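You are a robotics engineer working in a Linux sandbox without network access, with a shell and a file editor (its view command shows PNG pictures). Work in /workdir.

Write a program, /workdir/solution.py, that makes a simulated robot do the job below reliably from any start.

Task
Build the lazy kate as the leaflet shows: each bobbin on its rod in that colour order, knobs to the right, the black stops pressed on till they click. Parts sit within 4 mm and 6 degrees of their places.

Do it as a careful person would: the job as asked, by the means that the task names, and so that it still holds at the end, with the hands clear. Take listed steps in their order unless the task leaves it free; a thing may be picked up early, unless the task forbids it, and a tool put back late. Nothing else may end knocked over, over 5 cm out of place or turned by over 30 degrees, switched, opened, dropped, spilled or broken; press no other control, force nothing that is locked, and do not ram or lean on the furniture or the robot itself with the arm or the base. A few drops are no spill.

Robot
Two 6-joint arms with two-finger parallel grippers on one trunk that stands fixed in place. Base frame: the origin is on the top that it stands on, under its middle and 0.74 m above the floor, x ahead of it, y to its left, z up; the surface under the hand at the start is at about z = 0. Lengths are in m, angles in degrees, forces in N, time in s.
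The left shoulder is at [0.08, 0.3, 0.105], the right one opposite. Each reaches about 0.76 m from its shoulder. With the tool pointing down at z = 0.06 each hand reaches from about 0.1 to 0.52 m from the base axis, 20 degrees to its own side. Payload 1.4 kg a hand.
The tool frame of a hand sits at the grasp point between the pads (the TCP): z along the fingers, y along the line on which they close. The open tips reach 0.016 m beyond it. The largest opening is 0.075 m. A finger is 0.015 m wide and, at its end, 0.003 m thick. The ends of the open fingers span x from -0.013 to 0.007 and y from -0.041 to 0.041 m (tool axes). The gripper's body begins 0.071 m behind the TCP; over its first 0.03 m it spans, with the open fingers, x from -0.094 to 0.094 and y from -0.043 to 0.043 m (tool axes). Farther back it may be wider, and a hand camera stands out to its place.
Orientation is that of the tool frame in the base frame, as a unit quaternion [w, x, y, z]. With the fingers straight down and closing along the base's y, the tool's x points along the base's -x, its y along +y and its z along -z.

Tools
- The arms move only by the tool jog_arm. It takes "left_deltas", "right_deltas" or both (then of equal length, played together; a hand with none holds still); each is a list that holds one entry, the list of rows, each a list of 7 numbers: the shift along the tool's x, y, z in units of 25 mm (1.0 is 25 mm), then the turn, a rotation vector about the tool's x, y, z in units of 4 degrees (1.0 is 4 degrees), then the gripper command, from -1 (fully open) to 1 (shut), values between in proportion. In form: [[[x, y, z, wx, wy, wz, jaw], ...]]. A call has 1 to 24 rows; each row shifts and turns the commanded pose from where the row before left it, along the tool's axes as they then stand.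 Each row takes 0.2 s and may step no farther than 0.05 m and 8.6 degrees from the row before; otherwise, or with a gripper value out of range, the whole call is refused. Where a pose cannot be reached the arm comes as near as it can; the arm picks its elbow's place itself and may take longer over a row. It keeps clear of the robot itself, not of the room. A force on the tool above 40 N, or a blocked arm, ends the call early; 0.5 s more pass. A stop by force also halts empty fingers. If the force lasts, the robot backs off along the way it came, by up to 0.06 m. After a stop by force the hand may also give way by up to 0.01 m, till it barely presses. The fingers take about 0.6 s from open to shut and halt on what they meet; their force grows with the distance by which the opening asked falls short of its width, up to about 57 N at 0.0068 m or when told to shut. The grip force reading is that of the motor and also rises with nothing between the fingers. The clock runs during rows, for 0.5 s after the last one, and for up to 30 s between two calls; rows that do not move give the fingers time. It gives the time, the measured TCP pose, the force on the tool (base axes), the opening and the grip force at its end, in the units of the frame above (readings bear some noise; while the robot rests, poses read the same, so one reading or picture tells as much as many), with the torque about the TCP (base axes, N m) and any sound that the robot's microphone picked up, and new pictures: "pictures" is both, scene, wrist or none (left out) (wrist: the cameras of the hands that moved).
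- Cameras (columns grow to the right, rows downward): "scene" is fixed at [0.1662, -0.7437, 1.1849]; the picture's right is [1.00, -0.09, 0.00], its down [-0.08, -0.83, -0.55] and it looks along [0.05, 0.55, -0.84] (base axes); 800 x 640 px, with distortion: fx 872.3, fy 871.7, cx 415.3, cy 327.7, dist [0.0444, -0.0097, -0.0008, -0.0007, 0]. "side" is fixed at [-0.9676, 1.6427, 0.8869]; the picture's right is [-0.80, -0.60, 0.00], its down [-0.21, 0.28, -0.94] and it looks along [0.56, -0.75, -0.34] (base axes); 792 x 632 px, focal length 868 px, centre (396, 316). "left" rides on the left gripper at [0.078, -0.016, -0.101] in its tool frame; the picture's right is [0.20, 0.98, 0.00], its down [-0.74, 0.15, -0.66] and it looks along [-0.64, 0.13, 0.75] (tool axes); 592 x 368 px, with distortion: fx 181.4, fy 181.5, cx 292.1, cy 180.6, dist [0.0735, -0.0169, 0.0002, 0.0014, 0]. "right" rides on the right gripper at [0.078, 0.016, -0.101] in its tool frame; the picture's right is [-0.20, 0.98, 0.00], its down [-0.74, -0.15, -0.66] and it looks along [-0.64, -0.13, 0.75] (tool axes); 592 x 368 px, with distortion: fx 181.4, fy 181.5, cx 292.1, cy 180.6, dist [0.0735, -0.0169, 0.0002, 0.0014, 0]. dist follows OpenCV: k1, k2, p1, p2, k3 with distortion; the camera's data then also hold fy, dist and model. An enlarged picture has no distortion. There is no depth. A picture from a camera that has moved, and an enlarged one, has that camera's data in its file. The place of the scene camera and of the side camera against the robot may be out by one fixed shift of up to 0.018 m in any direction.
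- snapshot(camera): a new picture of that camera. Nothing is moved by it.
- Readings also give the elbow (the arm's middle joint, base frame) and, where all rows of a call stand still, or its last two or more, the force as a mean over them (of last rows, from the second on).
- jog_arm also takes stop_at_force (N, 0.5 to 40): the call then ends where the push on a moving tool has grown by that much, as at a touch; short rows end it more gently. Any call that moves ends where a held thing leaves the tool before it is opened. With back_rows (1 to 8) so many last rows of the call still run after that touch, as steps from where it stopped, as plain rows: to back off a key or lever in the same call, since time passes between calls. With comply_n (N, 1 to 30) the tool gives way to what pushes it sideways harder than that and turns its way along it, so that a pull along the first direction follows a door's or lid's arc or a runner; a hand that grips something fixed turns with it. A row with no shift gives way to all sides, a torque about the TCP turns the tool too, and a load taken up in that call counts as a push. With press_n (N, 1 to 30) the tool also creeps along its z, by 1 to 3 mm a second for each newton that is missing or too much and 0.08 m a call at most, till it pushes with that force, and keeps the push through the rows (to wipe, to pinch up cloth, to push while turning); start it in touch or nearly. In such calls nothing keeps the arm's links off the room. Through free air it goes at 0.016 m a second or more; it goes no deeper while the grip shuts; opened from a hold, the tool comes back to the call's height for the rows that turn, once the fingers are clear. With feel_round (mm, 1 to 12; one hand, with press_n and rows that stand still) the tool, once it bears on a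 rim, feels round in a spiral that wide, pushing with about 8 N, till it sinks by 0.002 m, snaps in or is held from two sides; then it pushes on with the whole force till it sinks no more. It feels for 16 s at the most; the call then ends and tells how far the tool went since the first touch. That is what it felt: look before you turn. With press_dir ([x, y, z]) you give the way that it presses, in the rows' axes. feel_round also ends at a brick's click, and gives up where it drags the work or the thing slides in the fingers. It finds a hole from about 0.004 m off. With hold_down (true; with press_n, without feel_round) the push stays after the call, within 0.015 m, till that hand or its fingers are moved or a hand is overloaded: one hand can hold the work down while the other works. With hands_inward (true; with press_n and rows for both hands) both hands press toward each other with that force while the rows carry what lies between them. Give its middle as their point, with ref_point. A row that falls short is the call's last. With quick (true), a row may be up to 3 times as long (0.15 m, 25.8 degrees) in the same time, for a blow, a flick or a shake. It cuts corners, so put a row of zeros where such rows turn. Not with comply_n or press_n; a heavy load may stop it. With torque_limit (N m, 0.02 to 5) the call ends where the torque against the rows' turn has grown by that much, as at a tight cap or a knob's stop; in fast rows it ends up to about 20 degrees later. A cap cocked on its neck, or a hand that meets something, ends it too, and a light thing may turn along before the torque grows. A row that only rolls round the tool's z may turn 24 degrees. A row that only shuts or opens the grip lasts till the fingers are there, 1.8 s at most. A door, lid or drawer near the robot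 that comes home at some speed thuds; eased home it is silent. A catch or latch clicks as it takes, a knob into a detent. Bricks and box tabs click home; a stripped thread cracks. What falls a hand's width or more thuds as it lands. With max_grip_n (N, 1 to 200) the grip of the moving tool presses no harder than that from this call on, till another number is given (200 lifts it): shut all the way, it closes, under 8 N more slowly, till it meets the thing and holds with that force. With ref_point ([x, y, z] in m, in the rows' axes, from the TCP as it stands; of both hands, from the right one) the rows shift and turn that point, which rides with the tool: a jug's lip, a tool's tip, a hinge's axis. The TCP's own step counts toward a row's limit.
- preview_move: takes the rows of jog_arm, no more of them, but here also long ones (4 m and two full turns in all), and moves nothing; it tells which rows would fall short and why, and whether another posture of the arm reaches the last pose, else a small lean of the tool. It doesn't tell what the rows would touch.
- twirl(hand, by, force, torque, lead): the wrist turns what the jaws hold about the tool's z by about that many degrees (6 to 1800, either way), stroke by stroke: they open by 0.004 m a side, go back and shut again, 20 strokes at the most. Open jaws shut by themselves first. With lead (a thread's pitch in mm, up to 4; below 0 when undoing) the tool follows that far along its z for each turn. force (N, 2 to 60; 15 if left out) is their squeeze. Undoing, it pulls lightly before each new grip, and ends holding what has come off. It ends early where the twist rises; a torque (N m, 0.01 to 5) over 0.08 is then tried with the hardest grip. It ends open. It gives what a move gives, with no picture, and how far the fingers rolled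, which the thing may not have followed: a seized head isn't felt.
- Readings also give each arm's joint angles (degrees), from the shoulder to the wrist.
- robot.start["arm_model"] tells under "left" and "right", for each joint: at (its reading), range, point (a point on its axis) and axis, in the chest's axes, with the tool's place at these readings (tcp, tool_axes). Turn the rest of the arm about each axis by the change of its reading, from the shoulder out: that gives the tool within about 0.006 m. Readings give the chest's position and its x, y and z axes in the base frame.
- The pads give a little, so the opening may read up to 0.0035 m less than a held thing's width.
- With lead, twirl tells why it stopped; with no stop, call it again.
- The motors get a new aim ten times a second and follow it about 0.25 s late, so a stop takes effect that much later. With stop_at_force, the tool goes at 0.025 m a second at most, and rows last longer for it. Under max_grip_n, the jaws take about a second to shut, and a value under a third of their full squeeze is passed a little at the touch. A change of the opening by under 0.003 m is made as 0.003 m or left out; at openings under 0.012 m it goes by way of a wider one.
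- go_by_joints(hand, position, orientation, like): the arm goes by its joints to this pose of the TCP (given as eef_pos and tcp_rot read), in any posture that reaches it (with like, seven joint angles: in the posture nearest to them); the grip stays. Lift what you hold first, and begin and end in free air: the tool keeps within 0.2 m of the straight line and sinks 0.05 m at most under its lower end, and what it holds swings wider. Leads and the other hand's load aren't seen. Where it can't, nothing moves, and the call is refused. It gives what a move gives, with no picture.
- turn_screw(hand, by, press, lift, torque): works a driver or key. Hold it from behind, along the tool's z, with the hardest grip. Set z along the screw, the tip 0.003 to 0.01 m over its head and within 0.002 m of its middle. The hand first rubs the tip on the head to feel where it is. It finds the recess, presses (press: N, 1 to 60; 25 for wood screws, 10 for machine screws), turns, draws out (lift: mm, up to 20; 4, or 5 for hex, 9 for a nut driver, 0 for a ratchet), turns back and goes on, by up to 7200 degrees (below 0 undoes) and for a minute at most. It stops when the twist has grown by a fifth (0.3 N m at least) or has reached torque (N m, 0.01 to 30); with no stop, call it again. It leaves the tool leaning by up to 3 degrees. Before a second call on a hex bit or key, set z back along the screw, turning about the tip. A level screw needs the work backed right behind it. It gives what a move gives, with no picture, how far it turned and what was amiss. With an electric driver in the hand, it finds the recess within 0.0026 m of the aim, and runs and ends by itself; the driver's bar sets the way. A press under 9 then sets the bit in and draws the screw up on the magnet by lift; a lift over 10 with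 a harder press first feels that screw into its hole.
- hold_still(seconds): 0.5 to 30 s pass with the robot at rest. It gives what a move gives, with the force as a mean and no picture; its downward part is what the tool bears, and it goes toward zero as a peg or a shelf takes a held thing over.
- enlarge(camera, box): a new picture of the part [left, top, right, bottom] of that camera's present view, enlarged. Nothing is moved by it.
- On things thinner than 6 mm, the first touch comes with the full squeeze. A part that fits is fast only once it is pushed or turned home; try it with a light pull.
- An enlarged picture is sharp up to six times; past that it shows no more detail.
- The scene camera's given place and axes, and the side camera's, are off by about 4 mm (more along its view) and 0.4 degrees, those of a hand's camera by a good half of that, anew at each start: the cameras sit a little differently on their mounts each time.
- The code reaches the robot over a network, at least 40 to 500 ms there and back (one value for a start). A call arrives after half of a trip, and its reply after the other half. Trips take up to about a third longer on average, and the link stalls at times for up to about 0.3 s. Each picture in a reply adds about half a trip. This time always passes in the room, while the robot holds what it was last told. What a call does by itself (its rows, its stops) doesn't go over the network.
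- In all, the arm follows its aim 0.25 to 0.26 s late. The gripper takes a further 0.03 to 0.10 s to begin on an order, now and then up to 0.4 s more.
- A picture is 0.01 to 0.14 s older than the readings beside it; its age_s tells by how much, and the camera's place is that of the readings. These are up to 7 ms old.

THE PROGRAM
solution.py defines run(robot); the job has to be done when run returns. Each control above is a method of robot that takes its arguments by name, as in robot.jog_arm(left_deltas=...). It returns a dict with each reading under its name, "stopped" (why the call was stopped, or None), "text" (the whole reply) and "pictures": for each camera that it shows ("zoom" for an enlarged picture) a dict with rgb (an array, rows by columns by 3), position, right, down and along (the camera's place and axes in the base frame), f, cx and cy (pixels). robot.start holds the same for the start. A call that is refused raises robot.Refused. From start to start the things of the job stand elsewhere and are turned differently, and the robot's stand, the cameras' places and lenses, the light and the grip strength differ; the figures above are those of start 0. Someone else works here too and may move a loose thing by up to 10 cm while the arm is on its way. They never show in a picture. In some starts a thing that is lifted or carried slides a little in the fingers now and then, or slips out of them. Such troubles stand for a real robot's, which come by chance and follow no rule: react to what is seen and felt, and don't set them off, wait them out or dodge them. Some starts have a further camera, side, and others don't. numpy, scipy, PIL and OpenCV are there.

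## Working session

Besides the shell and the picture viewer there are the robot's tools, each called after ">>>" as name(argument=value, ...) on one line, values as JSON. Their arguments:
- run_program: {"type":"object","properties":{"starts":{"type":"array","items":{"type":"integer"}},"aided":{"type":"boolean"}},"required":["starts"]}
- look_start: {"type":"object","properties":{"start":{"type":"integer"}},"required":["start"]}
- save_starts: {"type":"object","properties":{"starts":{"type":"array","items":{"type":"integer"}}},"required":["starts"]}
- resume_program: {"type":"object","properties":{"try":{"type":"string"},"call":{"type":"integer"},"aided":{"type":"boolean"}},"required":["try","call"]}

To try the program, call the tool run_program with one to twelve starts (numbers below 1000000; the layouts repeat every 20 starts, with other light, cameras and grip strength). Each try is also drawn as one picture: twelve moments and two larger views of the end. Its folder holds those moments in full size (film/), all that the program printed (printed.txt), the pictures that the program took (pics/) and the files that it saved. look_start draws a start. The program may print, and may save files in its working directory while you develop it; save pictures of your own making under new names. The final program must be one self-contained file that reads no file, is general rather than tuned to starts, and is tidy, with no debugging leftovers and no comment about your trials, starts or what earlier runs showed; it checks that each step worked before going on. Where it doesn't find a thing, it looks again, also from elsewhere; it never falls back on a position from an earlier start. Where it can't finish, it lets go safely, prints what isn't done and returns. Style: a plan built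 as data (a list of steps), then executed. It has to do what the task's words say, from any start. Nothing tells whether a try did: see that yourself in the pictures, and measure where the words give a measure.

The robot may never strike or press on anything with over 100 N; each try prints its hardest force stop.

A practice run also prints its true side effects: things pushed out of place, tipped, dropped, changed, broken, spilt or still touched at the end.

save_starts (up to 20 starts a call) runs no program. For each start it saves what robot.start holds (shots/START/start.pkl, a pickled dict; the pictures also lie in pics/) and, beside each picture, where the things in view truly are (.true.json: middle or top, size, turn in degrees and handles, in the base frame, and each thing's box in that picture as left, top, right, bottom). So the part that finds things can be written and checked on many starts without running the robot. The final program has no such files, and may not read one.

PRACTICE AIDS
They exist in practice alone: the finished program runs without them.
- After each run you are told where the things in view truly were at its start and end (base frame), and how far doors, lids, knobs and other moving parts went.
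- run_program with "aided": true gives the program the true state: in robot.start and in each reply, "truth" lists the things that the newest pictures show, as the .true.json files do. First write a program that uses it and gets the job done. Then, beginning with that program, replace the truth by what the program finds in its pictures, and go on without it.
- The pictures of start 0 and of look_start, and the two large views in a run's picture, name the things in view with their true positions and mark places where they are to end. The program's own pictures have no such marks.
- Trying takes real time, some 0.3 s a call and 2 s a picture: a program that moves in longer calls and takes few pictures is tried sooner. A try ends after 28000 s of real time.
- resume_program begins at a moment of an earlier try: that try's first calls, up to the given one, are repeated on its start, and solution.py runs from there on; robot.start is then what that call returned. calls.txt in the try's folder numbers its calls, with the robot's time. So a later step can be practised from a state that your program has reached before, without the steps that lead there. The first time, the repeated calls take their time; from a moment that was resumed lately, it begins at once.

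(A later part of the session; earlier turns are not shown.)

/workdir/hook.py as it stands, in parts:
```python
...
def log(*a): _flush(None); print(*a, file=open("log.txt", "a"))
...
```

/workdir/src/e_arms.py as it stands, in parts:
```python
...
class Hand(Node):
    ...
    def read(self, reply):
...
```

```bash
cd /workdir; for f in x6.py fake.py drops.py t14.py t16.py lg.sh stats.sh sh2.py; do echo "=== $f"; cat $f; done; ls runs | tail -30
```

```text
=== x6.py
def displace(j, hand, name, x, y, yaw, floor=MAT_TOP):
    part = j.parts[name]; was = part.local; lay = part.lay; back = hand.T
    j.fetch(hand, part, [np.eye(4)])
    part.lay = shift(x, y, floor - part.shape.skin[:, 2].min() / MM) @ turn(Z, yaw)
    j.put_back(hand); j.travel(hand, back)
    log("MISCHIEF moved", name, part.T[:3, 3] / MM)
    j.world.put(part, j.tray, was, spread((0.7, 0.7, 0.15), (0.05, 0.05, 0.3))); part.lay = lay
def misbelieve(j, name, x, y, yaw):
    part = j.parts[name]; log("MISCHIEF belief", name, part.T[:3, 3] / MM); part.local = part.local @ shift(x, y, 0) @ turn(Z, yaw)
def drop_in_travel(j, name, share):
    """The fingers open for a moment part way along the next carry of this part."""
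    route = j.route
    def once(hand, goal):
        path = route(hand, goal)
        if hand.held and hand.held.name == name:
            del j.route
            k = int(len(path) * share)
            if k: j.move({hand: path[:k]}, 28)
            log("MISCHIEF drop", name, hand.held.T[:3, 3] / MM)
            j.call("jog_arm", **{hand.name + "_deltas": [[[0, 0, 0, 0, 0, 0, 1 - 2 * (hand.held.kind.width + 14) / 75]] * 5]})
            return path[min(k, len(path) - 1):]
        return path
    j.route = once
def let_slip(j, hand):
    log("MISCHIEF slip", hand.held.name)
    j.call("jog_arm", **{hand.name + "_deltas": [[[0, 0, 0, 0, 0, 0, 1 - 2 * (hand.held.kind.width + 14) / 75]] * 6]})
    j.call("jog_arm", **{hand.name + "_deltas": [[[0, 0, 0, 0, 0, 0, 1]] * 2]})
def run(robot):
    import traceback
    j, tag = begin(robot)
    first = 0 if tag is None else int(tag.split()[0]) + 1
    which = {872.3: 18, 722.7: 1, 683.4: 5, 740.2: 9, 681.2: 11, 718.6: 13, 722.0: 17, 724.4: 19}.get(round(float(_pk.load(open("start.pkl", "rb"))["pictures"]["scene"]["f"]), 2)); log("WHICH", which)
    mischief = {0: {12: lambda: displace(j, j.left, "far stop", -20, 228, 30), 13: lambda: displace(j, j.left, "middle stop", -100, 300, -30), 15: lambda: displace(j, j.left, "post", 40, 228, 20)},
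                9: {3: lambda: drop_in_travel(j, "far rod", 0.85), 7: lambda: drop_in_travel(j, "yellow bobbin", 0), 13: lambda: drop_in_travel(j, "middle stop", 0.2)},
                1: {4: lambda: drop_in_travel(j, "teal bobbin", 0.5)},
                10: {9: lambda: drop_in_travel(j, "near rod", 0), 12: lambda: drop_in_travel(j, "far stop", 0), 15: lambda: drop_in_travel(j, "post", 0)},
                14: {1: lambda: drop_in_travel(j, "right board", 0.9)},
                13: {2: lambda: displace(j, j.left, "left board", -50, 395, 0), 6: lambda: displace(j, j.right, "middle rod", 0, -230, -10), 7: lambda: displace(j, j.left, "yellow bobbin", -40, 165, 0, 11)},
                2: {4: lambda: let_slip(j, j.right), 8: lambda: let_slip(j, j.right), 10: lambda: drop_in_travel(j, "red bobbin", 1)}}.get(which, {})
    for k, step in enumerate(PLAN):
        if k < first: continue
        try:
            mischief.get(k, lambda: 0)()
            if j.carry_out(step):
                checkpoint(j, f"{k - 1} failed"); j.give_up(); print("NOT DONE from", step.label); _flush(None); return
        except Exception as e:
            log("FAILED", k, traceback.format_exc()); print("failed", k, e); checkpoint(j, f"{k - 1} crashed"); return
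        checkpoint(j, f"{k} {step.label}")
    print("built")
=== fake.py
"kinematic stand-in: checks reach and clearance of the whole plan"
from dev import *; import common
exec(''.join(open(f).read() for f in sorted(glob.glob('/workdir/src/*.py'))))
np.set_printoptions(precision=0,suppress=True,linewidth=200)
log=lambda *a: r.notes.append(a[:2]) if a[0]=='threaded' else 0; checkpoint=lambda *a: None
class Fake:
    class Refused(Exception): pass
    def __init__(s,i): s.start=common.start(i); s.state=dict(s.start); s.t=0; s.worst={}; s.n=0; s.pics=0
    def jog_arm(s,**kw):
        j=s.job; s.n+=1; T={h:h.reading for h in j.hands if h.name+'_deltas' in kw}; N=len(kw[list(T)[0].name+'_deltas'][0]); s.t+=0.7+0.2*N; kept={h:h.local for h in j.hands}
        for k in range(N):
            for h in T:
                r=np.array(kw[h.name+'_deltas'][0][k]); assert np.linalg.norm(r[:3])<=2 and np.linalg.norm(r[3:6])*4<=8.6,r
                T[h]=T[h]@twist_pose(r[:6]*spread(25,4)); h.local=T[h]
            for h in T:
                w=(1-kw[h.name+'_deltas'][0][k][6])*37.5
                if w<1: w=h.held.kind.width if h.held else min(j.parts.values(),key=lambda p: np.linalg.norm(p.T[:3,3]-h.T[:3,3])+(p.kind is BASE)).kind.width
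                s.state[h.name+'_grip_width']=w*MM; held,h.held=h.held,None
                near=[p for p in j.parts.values() if np.linalg.norm(p.T[:3,3]-h.T[:3,3])<0.06 and w<=(p.kind.width or 0)+1]
                c=j.clearance(h,T[h],[held]+near,w); h.held=held
                if c<-1.5 and c<s.worst.get(h.name,[0,99])[1]-2:
                    P=apply(T[h],gripper_shape(round(w)).skin); s.notes.append((s.n,h.name,[(n.name,round(d)) for n in j.world.nodes if n.shape is not None and n not in [h,h.links,held]+near for d in [n.shape.distance(P,n.T,0)/MM] if d<-1]))
                o=s.worst.setdefault(h.name,[99,99]); o[0]=min(o[0],h.slack(T[h])); o[1]=min(o[1],c)
        for h in T:
            q=np.zeros(7); q[JOINTS]=np.degrees(h.solve(T[h])); x,y,z,w=Rotation.from_matrix(T[h][:3,:3]).as_quat()
            s.state.update({h.name+'_eef_pos':T[h][:3,3],h.name+'_tcp_rot':[w,x,y,z],h.name+'_joint angles':q})
        return dict(s.state,stopped=None,text='')
_plan=Job.plan_grasp
def plan(self,hand,part,st):
    g,a,b=_plan(self,hand,part,st); k=part.kind; idx=lambda L,T:[i for i,U in enumerate(L) if U is T][0]
    self.robot.notes.append(f"{part.name}:g{idx(k.grasps,g)},{idx(k.turns,a)},{idx(k.turns,b)}"); return g,a,b
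Job.plan_grasp=plan
def good(things):
    S=Support()
    for t in things: S.counts[t]=[(90,100)]
    return S
def look(self,*shots,**k): self.robot.pics+=len(shots); self.support=good(self.things)
_push=Hand.pushing
def push(self,T,f,p):
    if 19<np.linalg.norm(f)<21 or abs(f[2])>5: r.notes.append(('push slack',self.name,round(self.slack(_push(self,T,f,p)))))
    if np.linalg.norm(f)>19: self.held.clicked=True
    return T
Hand.pushing=push
Job.check=lambda *a,**k: None
Job.look=look
for i in map(int,sys.argv[1:]):
    r=Fake(i); j=r.job=Job(r); b=[t for t in common.truth(i) if t['name']=='lazy kate base'][0]['centre']; print('start',i,b)
    j.world.search=lambda *a: [(1,pose([b[0],b[1],0]))]; j.world.fit=lambda *a: good(j.things)
    for st in PLAN:
        t=time.time(); r.worst={}; r.notes=[]
        try: st.action(j,*[j.parts[n] for n in st.parts])
        except Setback as e: print('   SETBACK',e,r.notes); break
        print('  ',st.action.__name__,r.notes,{k:np.array(v) for k,v in r.worst.items()},'cpu %.1f'%(time.time()-t),'sim %.0f calls %d pics %d'%(r.t,r.n,r.pics))
=== drops.py
from off import *
def cases():
    for run in sorted(glob.glob('runs/019_*')):
        run=run[5:]; L=[l.split() for l in open(f'runs/{run}/log.txt') if l.startswith(('DROP','SURVEY'))]
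        txt=[l for l in open(f'runs/{run}/log.txt') if l.startswith(('DROP','SURVEY'))]
        for k,l in enumerate(txt):
            if l.startswith('DROP') and k+2<len(txt) and txt[k+2].startswith('SURVEY'):
                name=l[5:l.index(' left ' if ' left ' in l[6:] else ' right ',6)]
                middle=np.array(l[l.index('[')+1:l.index(']')].split(),float)*MM
                yield run,name,middle,[int(t.split()[-1]) for t in txt[k+1:k+3]]
if __name__=='__main__':
    ims=[]
    for run,name,middle,calls in cases():
        if sys.argv[1] in name:
            a=pic_of(run,calls[1])['rgb']; a=cv2.resize(a,(400,320),interpolation=cv2.INTER_AREA); cv2.putText(a,run[9:]+' '+name,(3,14),0,0.5,(0,255,0),1); ims.append(a)
    from dev import tile; tile(ims,int(sys.argv[2]))
=== t14.py
from drops import *
from scipy.ndimage import gaussian_filter
from dev import tile
def patches(shape,count=150):
    points=shape.skin[np.random.default_rng(0).permutation(len(shape.skin))[:count]]
    heights=[planes[:,:3]@points.T+planes[:,3:] for planes,*_ in shape.solids]
    owner=np.argmin([np.abs(h.max(0)) for h in heights],0)
    normals=np.array([shape.solids[o][0][heights[o][:,k].argmax(),:3] for k,o in enumerate(owner)])
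    return points,normals,[shape.solids[o][3] for o in owner]
class Evidence:
    def __init__(s,world,view,materials):
        s.view=view; s.camera=view.camera.T; s.step=STEP
        v,u=np.mgrid[:view.extent[1]:STEP,:view.extent[0]:STEP]
        rays=unit(np.c_[(np.c_[u.ravel(),v.ravel()]-view.centre)/view.focus,np.ones(u.size)])
        core,look,_,screened=world.cast(s.camera[:3,3],rays@s.camera[:3,:3].T)
        s.depth=np.minimum(core,screened).reshape(u.shape)
        tones=tone(view.smooth[v,u]).reshape(-1,3)
        mat=tone(COLOURS['mat'])
        onmat=(screened>core)&np.isclose(look[:,1],mat[1],atol=1e-3)
        tones-=np.median(tones[onmat],0)
        def density(c):
            c=(c-mat)*(1,0.75,0.75)-(0.1,0,0); w=np.stack([np.full(c.shape[:-1],0.33),*(0.03+0.1*np.abs(c[...,k])+0.03*np.hypot(c[...,1],c[...,2]) for k in (1,2))],-1)
            return np.exp(-0.5*np.sum(((tones-c)/w)**2,-1))/w.prod(-1)/15.7+EPS
        usual=np.nan_to_num(density(look),nan=UNK)
        s.maps=[np.clip(np.log(density(tone(COLOURS[m]))/usual),-CL,CL).reshape(u.shape) for m in materials]
        s.maps=np.array(s.maps,np.float32); s.tones=tones; s.look=look
    def score(s,R,t,points,normals,kinds,maps):
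        C=s.camera; Rc=(C[:3,:3].T@R).astype(np.float32); p=points.astype(np.float32)@Rc.transpose(0,2,1)+((t-C[:3,3])@C[:3,:3]).astype(np.float32)[:,None]
        n=normals.astype(np.float32)@Rc.transpose(0,2,1); d=np.sqrt(np.einsum('ijk,ijk->ij',p,p))
        w=np.maximum(-np.einsum('ijk,ijk->ij',p,n)/d,0)
        uv=(p[...,:2]/np.maximum(p[...,2:],1e-3)*s.view.focus.astype(np.float32)+s.view.centre.astype(np.float32))/STEP+0.5
        ij=np.clip(uv,0,np.array(s.depth.shape[::-1],np.float32)-1).astype(np.int32); u,v=ij[...,0],ij[...,1]
        ok=(u>0)&(v>0)&(u<s.depth.shape[1]-1)&(v<s.depth.shape[0]-1)&(d<s.depth[v,u]+0.006)
        return np.sum(w*ok*maps[kinds,v,u],1)
STEP=2; CL=2; EPS=0.5; UNK=12
WID={None:(0.33,0.11,0.1),'steel':(0.55,0.1,0.1),'stop':(0.35,0.07,0.07)}; OFF={}
def locate(part,evs,middle,rng,keep=6):
    points,normals,mats=patches(part.shape); names=sorted(set(mats)); kinds=np.array([names.index(m) for m in mats])
    centre=points.mean(0); points=points-centre; radius=np.linalg.norm(points,axis=1).max()
    def score(R,t,few=None):
        out=[]
        for k in range(0,len(R),2000):
            r,q=R[k:k+2000],t[k:k+2000]
            low=(r[:,2]@points.T).min(1)+q[:,2]
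            out.append(sum(e.score(r,q,points[:few],normals[:few],kinds[:few],e.maps) for e in evs)-np.maximum(-low,0)/MM*1-np.maximum(low-0.03,0)/MM*0.1)
        return np.concatenate(out)
    N=60000
    ang=np.c_[rng.uniform(-180,180,N),rng.choice([0,90],N)*(part.kind is not BOARD and part.kind is not ROD)+rng.normal(0,10,N),rng.uniform(-180,180,N)]
    R=Rotation.from_euler('ZYX' if part.kind is BOARD else 'ZXY' if part.round else 'ZYZ',ang,degrees=True).as_matrix()
    t=np.c_[middle[:2]+rng.normal(0,0.07,(N,2)),-(R[:,2]@points.T).min(1)+0.005+rng.exponential(0.015,N)]
    sc=score(R,t,50)
    for count,mm in ((400,10),(200,7),(100,5),(50,3),(25,2)):
        order=np.argsort(-sc); _,first=np.unique(np.round(t[order]/0.008),axis=0,return_index=True); best=order[np.sort(first)][:count]
        R,t=R[best],t[best]; n=len(R)
        for _ in range(6):
            K=12; amp=rng.random((n,K,1))*(rng.random((n,K,6))<0.6)*rng.normal(size=(n,K,6))*mm*MM*1.5; amp[:,0]=0
            lever=np.maximum([np.linalg.norm(np.delete(points,a,1),axis=1).max() for a in range(3)],0.012)
            R2=(R[:,None]@Rotation.from_rotvec((amp[...,3:]/lever).reshape(-1,3)).as_matrix().reshape(n,K,3,3)); t2=t[:,None]+amp[...,:3]
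            s2=score(R2.reshape(-1,3,3),t2.reshape(-1,3)).reshape(n,K); b=s2.argmax(1); i=np.arange(n)
            R,t,sc=R2[i,b],t2[i,b],s2[i,b]
    out=[]
    for k in np.argsort(-sc):
        if all(np.linalg.norm(t[k]-q)>0.012 for _,_,q in out): out.append((sc[k],pose(t[k]-R[k]@centre,R[k]),t[k]))
    return out[:keep]
def undist(p):
    if p.get('dist') is None: return p
    K=np.array([[p['f'],0,p['cx']-0.5],[0,p.get('fy',p['f']),p['cy']-0.5],[0,0,1]]); K2=K.copy(); K2[0,0]*=1.5; K2[1,1]*=1.5; K2[1,2]+=70
    q=dict(p); q['rgb']=cv2.undistort(p['rgb'],K,np.array(p['dist']),None,K2); q['dist']=None; q['f']=K2[0,0]; q['fy']=K2[1,1]; q['cy']=K2[1,2]+0.5; return q
if __name__=='__main__':
  ims=[]
  for run,name,middle,calls in cases():
    if sys.argv[1] not in name: continue
    try:
        evs=[]; t0=time.time()
        for c in calls:
            j=job_at(run,c,file='looks/look'); part=j.parts[name]; h=j.right if 'rod' in name else j.left
            feed(j,run,[c-1,c]); j.views=[j.picture(h.camera),j.picture(j.scene)]; j.world.fit(j.views,j.things)
            mats=sorted(set(patches(part.shape)[2]))
            evs.append(Evidence(j.world,View(undist(pic_of(run,c-1)),Scenery('c',h.camera.T)),mats))
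        evs.append(Evidence(j.world,View(pic_of(run,c),Scenery('c',j.scene.T)),mats))
    except Exception as e: print(run,name,'skip',repr(e)); continue
    t1=time.time(); found=locate(part,evs,middle,np.random.default_rng(0))
    tr=pickle.load(open(f'runs/{run}/truth.pkl','rb')); last=name.split()[-1]
    T=[x for k in (calls[0]-1,calls[0],calls[1]-1,calls[1]) for x in tr.get(k,[]) if x['name'].endswith(last) and 'kit' not in x['name']]
    o=''
    for sc,P,_ in found[:4]:
        lo,hi=part.shape.skin.min(0),part.shape.skin.max(0); c=apply(P,(lo+hi)/2); x=min(T,key=lambda x:np.linalg.norm(x['centre']-c))
        o+=f" | {sc:.0f} d={np.linalg.norm(x['centre']-c)/MM:.0f} tilt {np.degrees(np.arccos(P[2,2 if not part.round else 1])):.0f}/{x['tilt']}"
    print(run,name,f'{t1-t0:.0f}+{time.time()-t1:.0f}s',o,flush=True)
    for e in evs:
        a=cv2.resize(e.view.rgb,e.depth.shape[::-1],interpolation=cv2.INTER_AREA); b=cv2.cvtColor((e.maps.max(0)*60+128).astype(np.uint8),cv2.COLOR_GRAY2RGB)
        for q in (e.view.pixels(apply(inv(e.camera)@found[0][1],part.shape.outline(apply(inv(found[0][1]),e.camera[:3,3]))[:,:3]))/STEP).round().astype(int):
            if 0<=q[0]<a.shape[1] and 0<=q[1]<a.shape[0]: a[q[1],q[0]]=(0,255,0)
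        ims+=[cv2.resize(x,(296,x.shape[0]*296//x.shape[1]))[:184] for x in (a,b)]
  tile(ims[:54],6)
=== t16.py
from drops import *
from dev import tile
from t14 import undist
_solid=Shape.solid
def rims(shape,count):
    rows=[]
    for index,(planes,centre,_,material) in enumerate(shape.solids):
        corners=shape.corners[index]; hull=ConvexHull(corners)
        for k in range(3):
            a,b=corners[np.delete(hull.simplices,k,1)].transpose(1,0,2)
            rows.append(np.c_[a,b,hull.equations[:,:3],hull.equations[hull.neighbors[:,k],:3],np.tile(centre,(len(a),1)),np.full(len(a),index)])
    rows=np.vstack(rows); rng=np.random.default_rng(0)
    w=np.linalg.norm(rows[:,:3]-rows[:,3:6],axis=1)*(np.linalg.norm(rows[:,6:9]-rows[:,9:12],axis=1)>0.02)
    rows=rows[rng.choice(len(rows),count,p=w/w.sum())]
    p=rows[:,:3]+rng.random((count,1))*(rows[:,3:6]-rows[:,:3]); inner=p+(rows[:,12:15]-p)*(1-np.sqrt(rng.random((count,1))))
    return np.stack([p,inner,rows[:,6:9],rows[:,9:12]]).astype(np.float32),[shape.solids[int(i)][3] for i in rows[:,15]]
def solid(self,corners,material):
    self.__dict__.setdefault('corners',[]).append(np.asarray(corners,float)*MM); return _solid(self,corners,material)
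Shape.solid=solid
SH={'board':board_shape(),'rod':rod_shape(),'stop':stop_shape(),'post':post_shape(),'bobbin':bobbin_shape('teal')}
STEP=2; CL=2; EPS=0.5; UNK=12; REG=float(os.environ.get('REG',1)); RE=3
class Evidence:
    def __init__(s,world,view,materials):
        s.view=view; s.camera=view.camera.T
        v,u=np.mgrid[:view.extent[1]:STEP,:view.extent[0]:STEP]; uv=np.stack([u,v],-1)
        rays=unit(np.c_[(uv.reshape(-1,2)-view.centre)/view.focus,np.ones(u.size)])
        core,look,_,screened=(a.reshape(*u.shape,*a.shape[1:]) for a in world.cast(s.camera[:3,3],rays@s.camera[:3,:3].T))
        s.depth=np.minimum(core,screened); s.depth[[0,-1]]=s.depth[:,[0,-1]]=0
        tones=tone(view.colours(uv)); mat=tone(COLOURS['mat'])
        tones-=np.median(tones[(screened>core)&np.isclose(look[...,1],mat[1],atol=1e-3)],0)
        def density(c):
            c=(c-mat)*(1,0.75,0.75)-(0.1,0,0); w=np.stack([np.full(c.shape[:-1],0.33),*(0.03+0.1*np.abs(c[...,k])+0.03*np.hypot(c[...,1],c[...,2]) for k in (1,2))],-1)
            return np.exp(-0.5*np.sum(((tones-c)/w)**2,-1))/w.prod(-1)/15.7+EPS
        usual=np.nan_to_num(density(look),nan=UNK)
        s.maps=np.array([np.clip(np.log(density(tone(COLOURS[m]))/usual),-CL,CL) for m in materials],np.float32)
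        image=cv2.GaussianBlur(view.smooth,(0,0),1.0)
        steps=[tone(view.colours(uv-RE*d,image))-tone(view.colours(uv+RE*d,image)) for d in circle(0,Z,1,16)[0][:,:2]]
        s.edges=np.array([[np.maximum(edge_odds(st,np.nan_to_num(tone(COLOURS[m])-look-(0.15,0,0)),~np.isnan(look[...,0])),-1) for st in steps] for m in materials],np.float32)
    def score(s,R,t,rim,kinds):
        C=s.camera; Rc=(C[:3,:3].T@R).astype(np.float32); tc=((t-C[:3,3])@C[:3,:3]).astype(np.float32)
        eye=-np.einsum('nij,ni->nj',Rc,tc)
        a,b=(eye@n.T-np.sum(n*rim[0],1) for n in rim[2:])
        i,k=np.nonzero(a*b<0); Ri=Rc[i]; ti=tc[i]
        def px(q):
            q=np.einsum('nij,nj->ni',Ri,q)+ti
            return (q[:,:2]/np.maximum(q[:,2:],1e-3)*s.view.focus.astype(np.float32)+s.view.centre.astype(np.float32))/STEP+0.5,np.sqrt(np.einsum('ni,ni->n',q,q))
        normal=rim[2,k]*np.abs(b[i,k,None])+rim[3,k]*np.abs(a[i,k,None]); n=np.einsum('nij,nj->ni',Ri,normal)
        way=np.round(np.arctan2(n[:,1],n[:,0])*8/np.pi).astype(int)%16
        tot=0; lim=np.array(s.depth.shape[::-1],np.float32)-1
        for q in (0,1):
            uv,d=px(rim[q,k]); u,v=np.clip(uv,0,lim).astype(np.int32).T
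            tot=tot+(d<s.depth[v,u]+0.006)*(s.edges[kinds[k],way,v,u] if q==0 else REG*s.maps[kinds[k],v,u])
        return np.bincount(i,tot,len(R))
def locate(part,evs,middle,rng,rim,kinds,keep=6):
    centre=rim[0].mean(0); rim=rim.copy(); rim[:2]-=centre; points=rim[0]
    def score(R,t,few=None):
        out=[]
        for k in range(0,len(R),1000):
            r,q=R[k:k+1000],t[k:k+1000]
            low=(r[:,2]@points.T).min(1)+q[:,2]
            out.append(sum(e.score(r,q,rim[:,:few],kinds[:few]) for e in evs)-np.maximum(-low,0)/MM*5-np.maximum(low-0.03,0)/MM*1)
        return np.concatenate(out)
    N=60000
    ang=np.c_[rng.uniform(-180,180,N),rng.choice([0,90],N)*(part.kind is not BOARD and part.kind is not ROD)+rng.normal(0,10,N),rng.uniform(-180,180,N)]
    R=Rotation.from_euler('ZYX' if part.kind is BOARD else 'ZXY' if part.round else 'ZYZ',ang,degrees=True).as_matrix()
    t=np.c_[middle[:2]+rng.normal(0,0.07,(N,2)),-(R[:,2]@points.T).min(1)+0.005+rng.exponential(0.015,N)]
    sc=score(R,t,len(kinds)//3)
    lever=np.maximum([np.linalg.norm(np.delete(points,a,1),axis=1).max() for a in range(3)],0.012)
    for count,mm in ((600,10),(300,8),(150,6),(75,4),(40,3),(20,2)):
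        order=np.argsort(-sc); _,first=np.unique(np.round(t[order]/0.006),axis=0,return_index=True); best=order[np.sort(first)][:count]
        R,t=R[best],t[best]; n=len(R)
        for _ in range(6):
            K=12; amp=rng.random((n,K,1))*(rng.random((n,K,6))<0.6)*rng.normal(size=(n,K,6))*mm*MM*1.5; amp[:,0]=0
            R2=(R[:,None]@Rotation.from_rotvec((amp[...,3:]/lever).reshape(-1,3)).as_matrix().reshape(n,K,3,3)); t2=t[:,None]+np.einsum('nij,nkj->nki',R,amp[...,:3])
            s2=score(R2.reshape(-1,3,3),t2.reshape(-1,3)).reshape(n,K); b=s2.argmax(1); i=np.arange(n)
            R,t,sc=R2[i,b],t2[i,b],s2[i,b]
    out=[]
    for k in np.argsort(-sc):
        if all(np.linalg.norm(t[k]-q)>0.012 for _,_,q in out): out.append((sc[k],pose(t[k]-R[k]@centre,R[k]),t[k]))
    return out[:keep]
if __name__=='__main__':
  ims=[]
  for run,name,middle,calls in cases():
    if sys.argv[1] not in name: continue
    rim,mats=rims(SH[name.split()[-1]],160 if 'board' in name else 400); names=sorted(set(mats)); kinds=np.array([names.index(m) for m in mats])
    try:
        evs=[]; t0=time.time()
        for c in calls:
            j=job_at(run,c,file='looks/look'); part=j.parts[name]; h=j.right if 'rod' in name else j.left
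            feed(j,run,[c-1,c]); j.views=[j.picture(h.camera),j.picture(j.scene)]; j.world.fit(j.views,j.things)
            evs.append(Evidence(j.world,View(undist(pic_of(run,c-1)),Scenery('c',h.camera.T)),names))
        evs.append(Evidence(j.world,View(pic_of(run,c),Scenery('c',j.scene.T)),names))
    except FileNotFoundError as e: print(run,name,'skip',repr(e)); continue
    t1=time.time(); found=locate(part,evs,middle,np.random.default_rng(0),rim,kinds)
    tr=pickle.load(open(f'runs/{run}/truth.pkl','rb')); last=name.split()[-1]
    T=[x for k in (calls[0]-1,calls[0],calls[1]-1,calls[1]) for x in tr.get(k,[]) if x['name'].endswith(last) and 'kit' not in x['name']]
    o=''
    for sc,P,_ in found[:4]:
        if not T: break
        lo,hi=part.shape.skin.min(0),part.shape.skin.max(0); c=apply(P,(lo+hi)/2); x=min(T,key=lambda x:np.linalg.norm(x['centre']-c))
        o+=f" | {sc:.0f} d={np.linalg.norm(x['centre']-c)/MM:.0f} tilt {np.degrees(np.arccos(P[2,2 if not part.round else 1])):.0f}/{x['tilt']}"
    print(run,name,f'{t1-t0:.0f}+{time.time()-t1:.0f}s',o,flush=True)
    for e in evs:
        a=cv2.resize(e.view.rgb,e.depth.shape[::-1],interpolation=cv2.INTER_AREA); b=cv2.cvtColor((e.maps.max(0)*60+128).astype(np.uint8),cv2.COLOR_GRAY2RGB)
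        for q in (e.view.pixels(apply(inv(e.camera)@found[0][1],part.shape.outline(apply(inv(found[0][1]),e.camera[:3,3]))[:,:3]))/STEP).round().astype(int):
            if 0<=q[0]<a.shape[1] and 0<=q[1]<a.shape[0]: a[q[1],q[0]]=(0,255,0)
        ims+=[cv2.resize(x,(296,x.shape[0]*296//x.shape[1]))[:184] for x in (a,b)]
  tile(ims[:54],6,f'/workdir/view/{sys.argv[1]}.png')
=== lg.sh
#!/bin/bash
# lg.sh run from to : compact log between two call numbers
awk -v a=$2 -v b=$3 '/^#/{n=substr($1,2)+0} n>=a && n<=b' runs/$1/log.txt | grep -v ^TRUTH | sed -e 's/ t=[0-9.]*//; s/  */ /g; s/\[ /[/g; s/ \]/]/g' | cut -c1-${4:-150}
=== stats.sh
#!/bin/bash
for d in "$@"; do L=$d/log.txt; echo "$(basename $d) lineups $(grep -c '^line up' $L) second $(grep -c '^second' $L) between $(grep -c '^between' $L) postdips $(grep -c '^dipped \[' $L) refit $(grep -c '^REFIT' $L) setb $(grep -c '^SETBACK' $L) short $(grep -c 'out of reach' $L) heard $(grep -o 'heard: [a-z ]*' $L | sort | uniq -c | tr -s ' \n' ' ') Fmax $(grep -o 'F \[[^]]*\]' $L | tr -d 'F[]' | awk '{m=sqrt($1*$1+$2*$2+$3*$3); if(m>M)M=m} END{printf "%.0f",M}')"; done
=== sh2.py
import sys
from sheet import sheet
d='/workdir/runs/'+sys.argv[1]+'/fit/'
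sheet([d+n+'.png' for n in sys.argv[3:]],'/workdir/view/s.png',int(sys.argv[2]))
017_start3
017_start5
017_start6
017_start7
017_start8
017_start9
018_start110
018_start111
018_start112
018_start113
018_start114
018_start115
018_start116
018_start117
018_start118
018_start119
018_start120
018_start121
019_start115
019_start119
019_start121
019_start122
019_start123
019_start125
019_start126
019_start129
019_start130
019_start131
019_start133
019_start134
```

```bash
cd /workdir; export OMP_NUM_THREADS=1 OPENBLAS_NUM_THREADS=1; ls runs/018_start113 | head -30; for r in 018_start113 018_start120 018_start121; do echo == $r; grep -n -E "LOST|SETBACK|checkpoint" runs/$r/log.txt | cut -c1-200 | head -12; done; python3 drops.py board 5; ls view | head -50
```

```text
calls.txt
film
film.png
pics
printed.txt
solution.py
== 018_start113
== 018_start120
== 018_start121
all_top.png
board.png
bobbin.png
post.png
rod.png
s.png
s2.png
scenes0.png
scenes1.png
scenes2.png
scenes3.png
scenes4.png
stop.pnggrep: runs/018_start113/log.txt: No such file or directory
grep: runs/018_start120/log.txt: No such file or directory
grep: runs/018_start121/log.txt: No such file or directory
```

```bash
cd /workdir; cat dev.py | head -40; grep -h -E "^DROP" runs/019_*/log.txt | head -60
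```

```text
import glob,pickle,json,time,sys
def source(names): return ''.join(open(glob.glob(f'/workdir/src/{n}_*.py')[0]).read() for n in names)
def draw(g,world,view,things,scale=1,spacing=4):
    import cv2,numpy as np
    m=g['Marks'](world,view,things,spacing,2); im=cv2.resize(view.rgb,None,fx=scale,fy=scale,interpolation=cv2.INTER_CUBIC).copy()
    if len(m):
        uv,_=m.linearise(world); off,odds=m.candidates(uv,3); ok=((np.abs(off)<1)&(odds>0)).any(1)
        for p,o in zip(uv,ok):
            q=np.round((p+0.5)*scale-0.5).astype(int); im[q[1],q[0]]=(0,255,0) if o else (255,0,255)
            if scale>1: im[q[1]:q[1]+2,q[0]:q[0]+2]=im[q[1],q[0]]
    return im
def tile(ims,cols,out='/workdir/view/s.png'):
    import cv2,numpy as np
    H=max(a.shape[0] for a in ims);W=max(a.shape[1] for a in ims)
    S=np.zeros((H*((len(ims)+cols-1)//cols),W*cols,3),np.uint8)
    for i,a in enumerate(ims): S[i//cols*H:i//cols*H+a.shape[0],i%cols*W:i%cols*W+a.shape[1]]=a
    cv2.imwrite(out,S[:,:,::-1])
DROP far rod right 22 [ 401.1 -213.    57.3] 0.87
DROP teal bobbin left 40 [359.2 123.2 120.1] 0.34
DROP post left 56 [234.2  16.6  69.7] 0.79
DROP right board left 70 [388.6  95.6 107.2] 0.61
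DROP left board left 85 [364.3 305.6 107.9] 0.33
DROP far rod right 22 [ 326.4 -301.7   57.7] 0.64
DROP teal bobbin left 38 [285.4 106.5 120.3] 0.2
DROP far stop left 54 [345.4  60.2  82.1] 0.71
DROP right board left 69 [291.9 -73.6 124.5] 0.79
DROP left board left 83 [289.8 321.3 146. ] 0.21
DROP far rod right 22 [ 346.9 -290.1   60. ] 0.51
DROP far stop left 40 [388.5 111.1  81.1] 0.75
DROP post left 57 [360.5 155.8  68.6] 0.33
DROP right board left 72 [364.9  52.2 105.5] 0.69
DROP left board left 87 [362.7 197.6 110.1] 0.53
DROP far rod right 21 [ 344.1 -285.6   59.7] 0.69
DROP post left 39 [166.5 -43.2  58.2] 0.88
DROP teal bobbin left 53 [351.5 -43.8 112.9] 0.79
DROP right board left 73 [321.7 -24.6 101.4] 0.71
DROP left board left 89 [318.4 263.5 114.9] 0.29
DROP far rod right 21 [ 317.  -214.7   73.8] 0.33
DROP teal bobbin left 38 [364.5 194.7 113.4] 0.48
DROP far stop left 55 [376.1 261.3  81.8] 0.53
DROP right board left 71 [318.3  57.   86.6] 0.94
DROP left board left 87 [352.3 374.8 155.6] 0.38
DROP far rod right 21 [ 318.8 -384.4   58.6] 0.27
DROP teal bobbin left 38 [400.1 -26.8 118.7] 0.71
DROP far stop left 54 [403.   57.2  60. ] 0.96
DROP right board left 70 [388.7  20.4 156.4] 0.63
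DROP left board left 85 [364.4  76.3 147.6] 0.68
DROP far rod right 22 [ 374.5 -252.4   65.3] 0.67
DROP teal bobbin left 38 [388.7  29.  115.7] 0.74
DROP far stop left 55 [362.6 214.4  85.8] 0.35
DROP right board left 71 [326.6 -39.8 100.3] 0.9
DROP left board left 87 [354.5 128.5 145.6] 0.66
DROP far rod right 22 [ 369.3 -214.4   65.4] 0.68
DROP post left 38 [371.6 188.3  70.7] 0.33
DROP far stop left 55 [388.  219.7  83.1] 0.46
DROP right board left 70 [364.5  66.4 110. ] 0.7
DROP left board left 87 [373.8 320.4 105.6] 0.32
DROP far rod right 21 [ 378.  -337.1   58.6] 0.7
DROP teal bobbin left 38 [386.8 -66.4 120.6] 0.62
DROP post left 52 [262.7 -58.2  68.7] 0.65
DROP left board left 80 [355.8  19.8 116.7] 0.67
```

View /workdir/view/s.png

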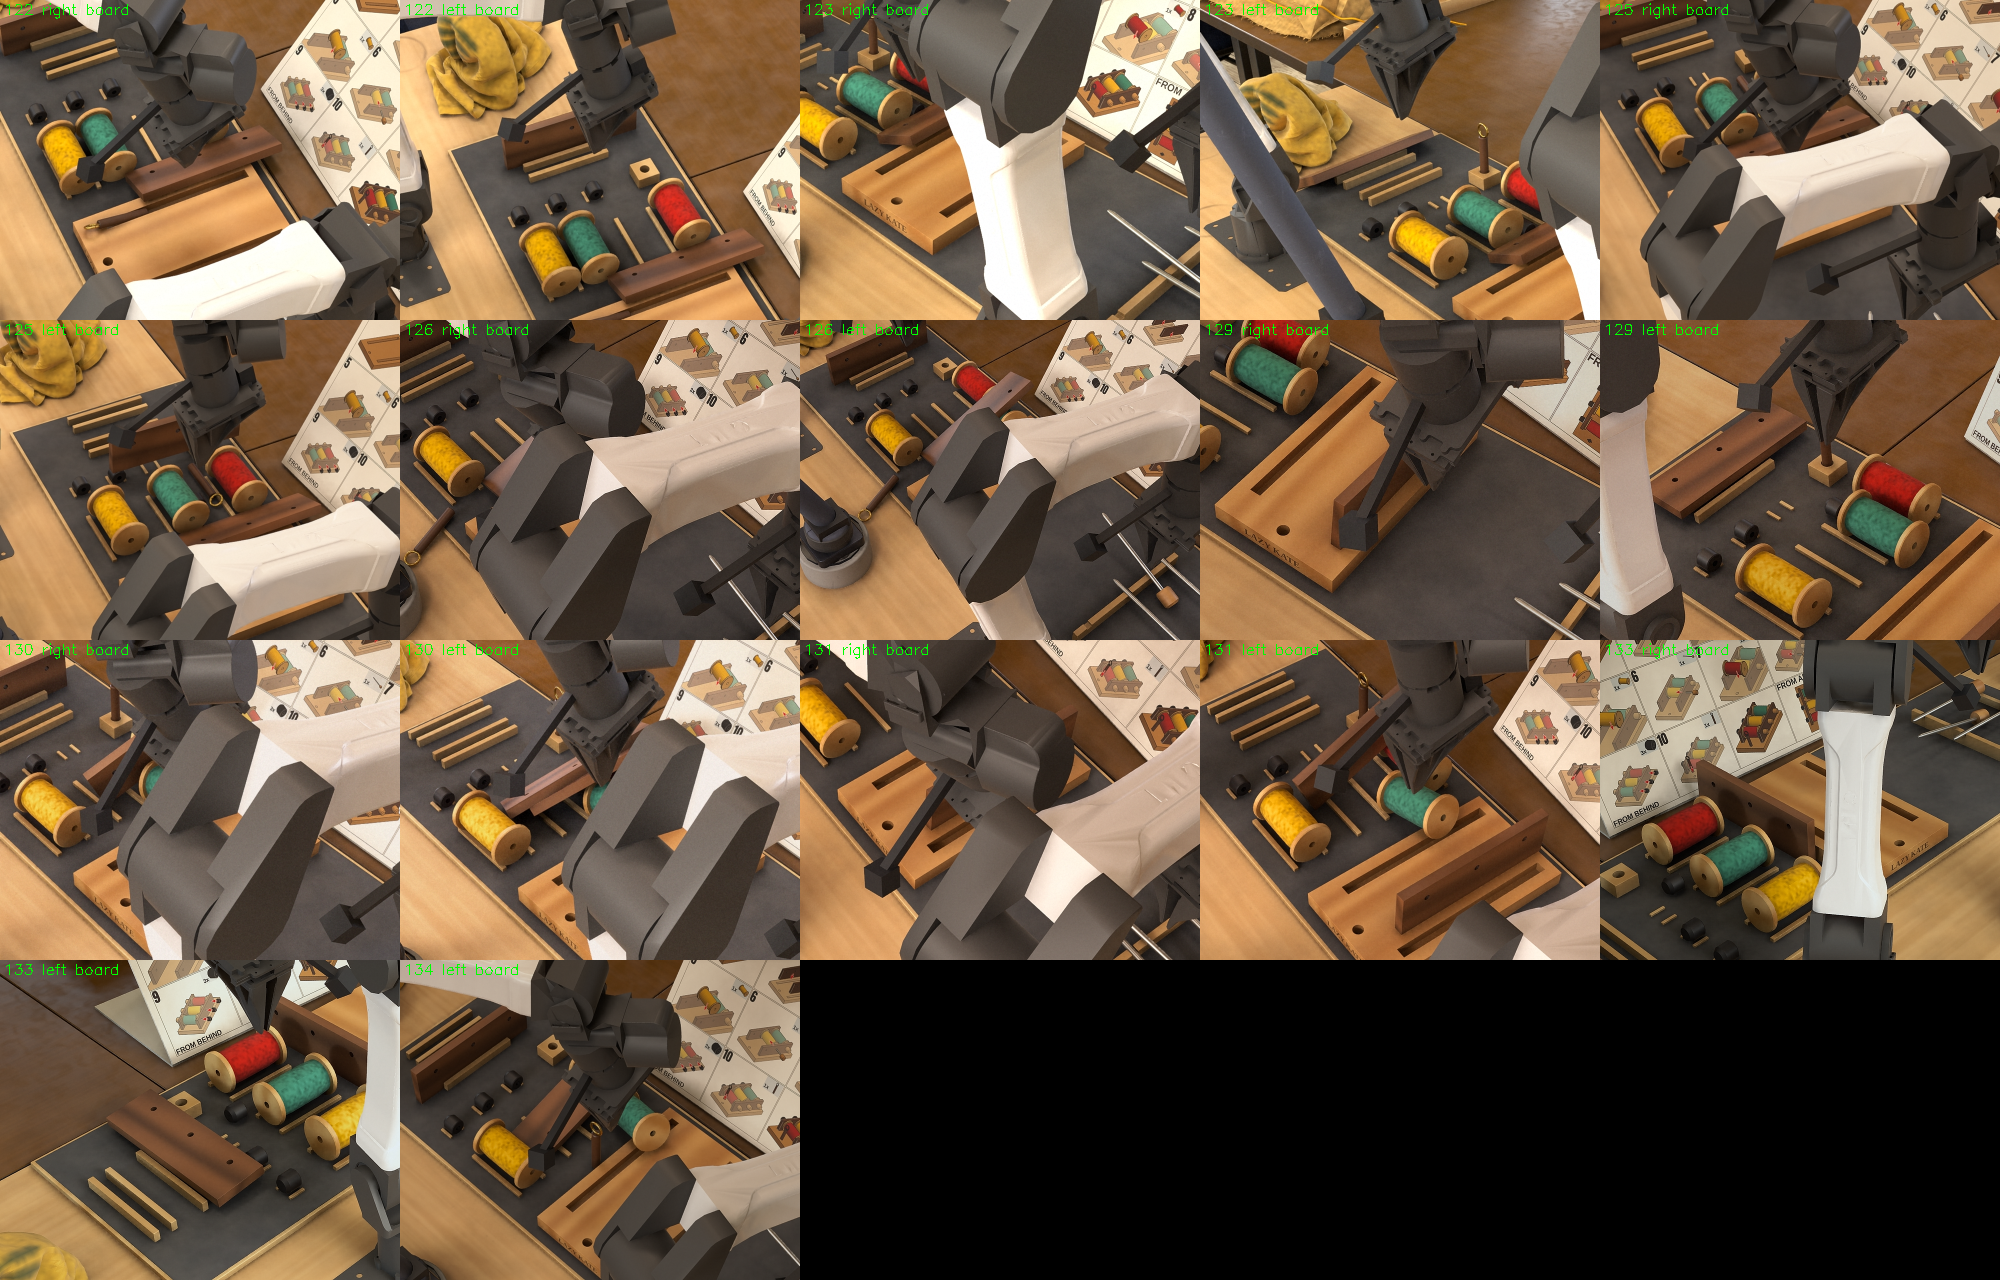

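```bash
cd /workdir; for r in 018_start113 018_start120 018_start121; do echo == $r; cat runs/$r/printed.txt | cut -c1-250 | head -14; done; for r in 019_start119 019_start121 019_start115; do echo == $r; grep -E "LOST|SETBACK|checkpoint" runs/$r/log.txt | cut -c1-200 | head -12; done
```

```text
== 018_start113
stand the left board in its slot: stopped in row 5 (left hand): the held thing left the tool; the commanded pose is now the measured one
The lazy kate is built.
== 018_start120
stand the left board in its slot: stopped in row 16 (left hand): the held thing left the tool; the commanded pose is now the measured one
push the far rod home: the far rod didn't enter the left board
push the far rod home: the far rod didn't enter the left board
push the far rod home: the far rod didn't enter the left board
push the far rod home: the far rod didn't enter the left board
push the far rod home: the far rod didn't enter the left board
Not done: push the far rod home; start the middle rod; thread the yellow bobbin; push the middle rod home; start the near rod; thread the red bobbin; push the near rod home; press the far stop on; press the middle stop on; press the near stop on; pla
== 018_start121
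stand the left board in its slot: stopped in row 6 (left hand): the held thing left the tool; the commanded pose is now the measured one
stand the left board in its slot: stopped in row 1 (left hand): the force on the tool passed its limit at 44 N (the readings are from after the stop); the commanded pose is now the measured one
stand the left board in its slot: the left board isn't seen where the fingers should have it
stand the left board in its slot: stopped in row 2 (left hand): the force on the tool passed its limit at 43 N (the readings are from after the stop); the commanded pose is now the measured one
stand the left board in its slot: stopped in row 2 (left hand): the force on the tool passed its limit at 44 N (the readings are from after the stop); the commanded pose is now the measured one
Not done: stand the left board in its slot; start the far rod; thread the teal bobbin; push the far rod home; start the middle rod; thread the yellow bobbin; push the middle rod home; start the near rod; thread the red bobbin; push the near rod home;
== 019_start119
=== checkpoint 12 0 find the kit t=28.5 real=64
=== checkpoint 43 1 stand the right board in its slot t=95.6 real=318
== 019_start121
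=== checkpoint 12 0 find the kit t=26.2 real=78
=== checkpoint 42 1 stand the right board in its slot t=86.6 real=281
=== checkpoint 79 2 stand the left board in its slot t=153.8 real=506
== 019_start115
=== checkpoint 12 0 find the kit t=28.0 real=89
=== checkpoint 45 1 stand the right board in its slot t=89.8 real=304
=== checkpoint 76 2 stand the left board in its slot t=152.5 real=510
SETBACK start the far rod the far rod isn't seen where the fingers should have it
SETBACK start the far rod the far rod isn't seen where the fingers should have it
=== checkpoint 131 3 start the far rod t=230.8 real=692
=== checkpoint 197 4 thread the teal bobbin t=326.2 real=928
=== checkpoint 212 5 push the far rod home t=345.7 real=982
SETBACK start the middle rod the middle rod isn't seen where the fingers should have it
SETBACK start the middle rod the middle rod isn't seen where the fingers should have it
SETBACK start the middle rod the middle rod isn't seen where the fingers should have it
SETBACK start the middle rod the middle rod isn't seen where the fingers should have it
```

```bash
cd /workdir; python3 - <<'E'
import glob,re,collections
D=collections.defaultdict(list)
for f in glob.glob('runs/01[5679]_*/log.txt'):
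    L=open(f).read().split('\n')
    for i,l in enumerate(L):
        if l.startswith('approach'):
            c=eval(l[l.index('['):]); least=max([15]+[0.25*t for _,t in c]); s=min([a/t for a,t in c if t>=least],default=-1)
            D[l.split('[')[0].split()[-1]].append((round(s,2),f[5:-8], any(x.startswith('search') for x in L[i-6:i])))
for k,v in D.items(): print(k,len(v),sorted(v)[:9], sum(x[2] for x in v))
E
```

```text
rod 172 [(-1, '016_start9', False), (0.02, '017_start9', True), (0.05, '016_start9', False), (0.11, '016_start0', False), (0.14, '016_start9', False), (0.15, '016_start0', True), (0.15, '016_start9', False), (0.16, '016_start9', False), (0.19, '016_start9', True)] 5
bobbin 88 [(0.03, '017_start9', True), (0.19, '017_start1', True), (0.72, '017_start1', True), (0.73, '015_start109', False), (0.73, '015_start109', False), (0.75, '015_start109', False), (0.76, '015_start109', False), (0.77, '015_start34', False), (0.77, '015_start34', False)] 4
stop 75 [(0.01, '017_start9', True), (0.09, '016_start0', False), (0.32, '016_start0', True), (0.53, '019_start131', True), (0.64, '017_start10', False), (0.67, '015_start34', False), (0.67, '019_start123', False), (0.68, '017_start3', False), (0.69, '015_start107', False)] 3
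board 78 [(0.63, '017_start13', False), (0.64, '017_start13', False), (0.68, '017_start13', False), (0.75, '019_start123', False), (0.76, '015_start103', False), (0.77, '019_start130', False), (0.78, '015_start107', False), (0.78, '015_start34', False), (0.78, '017_start5', False)] 0
post 26 [(0.67, '017_start10', False), (0.67, '019_start133', False), (0.69, '019_start126', False), (0.73, '015_start107', False), (0.73, '015_start109', False), (0.73, '017_start0', False), (0.75, '017_start8', False), (0.76, '015_start34', False), (0.77, '017_start3', False)] 0
```

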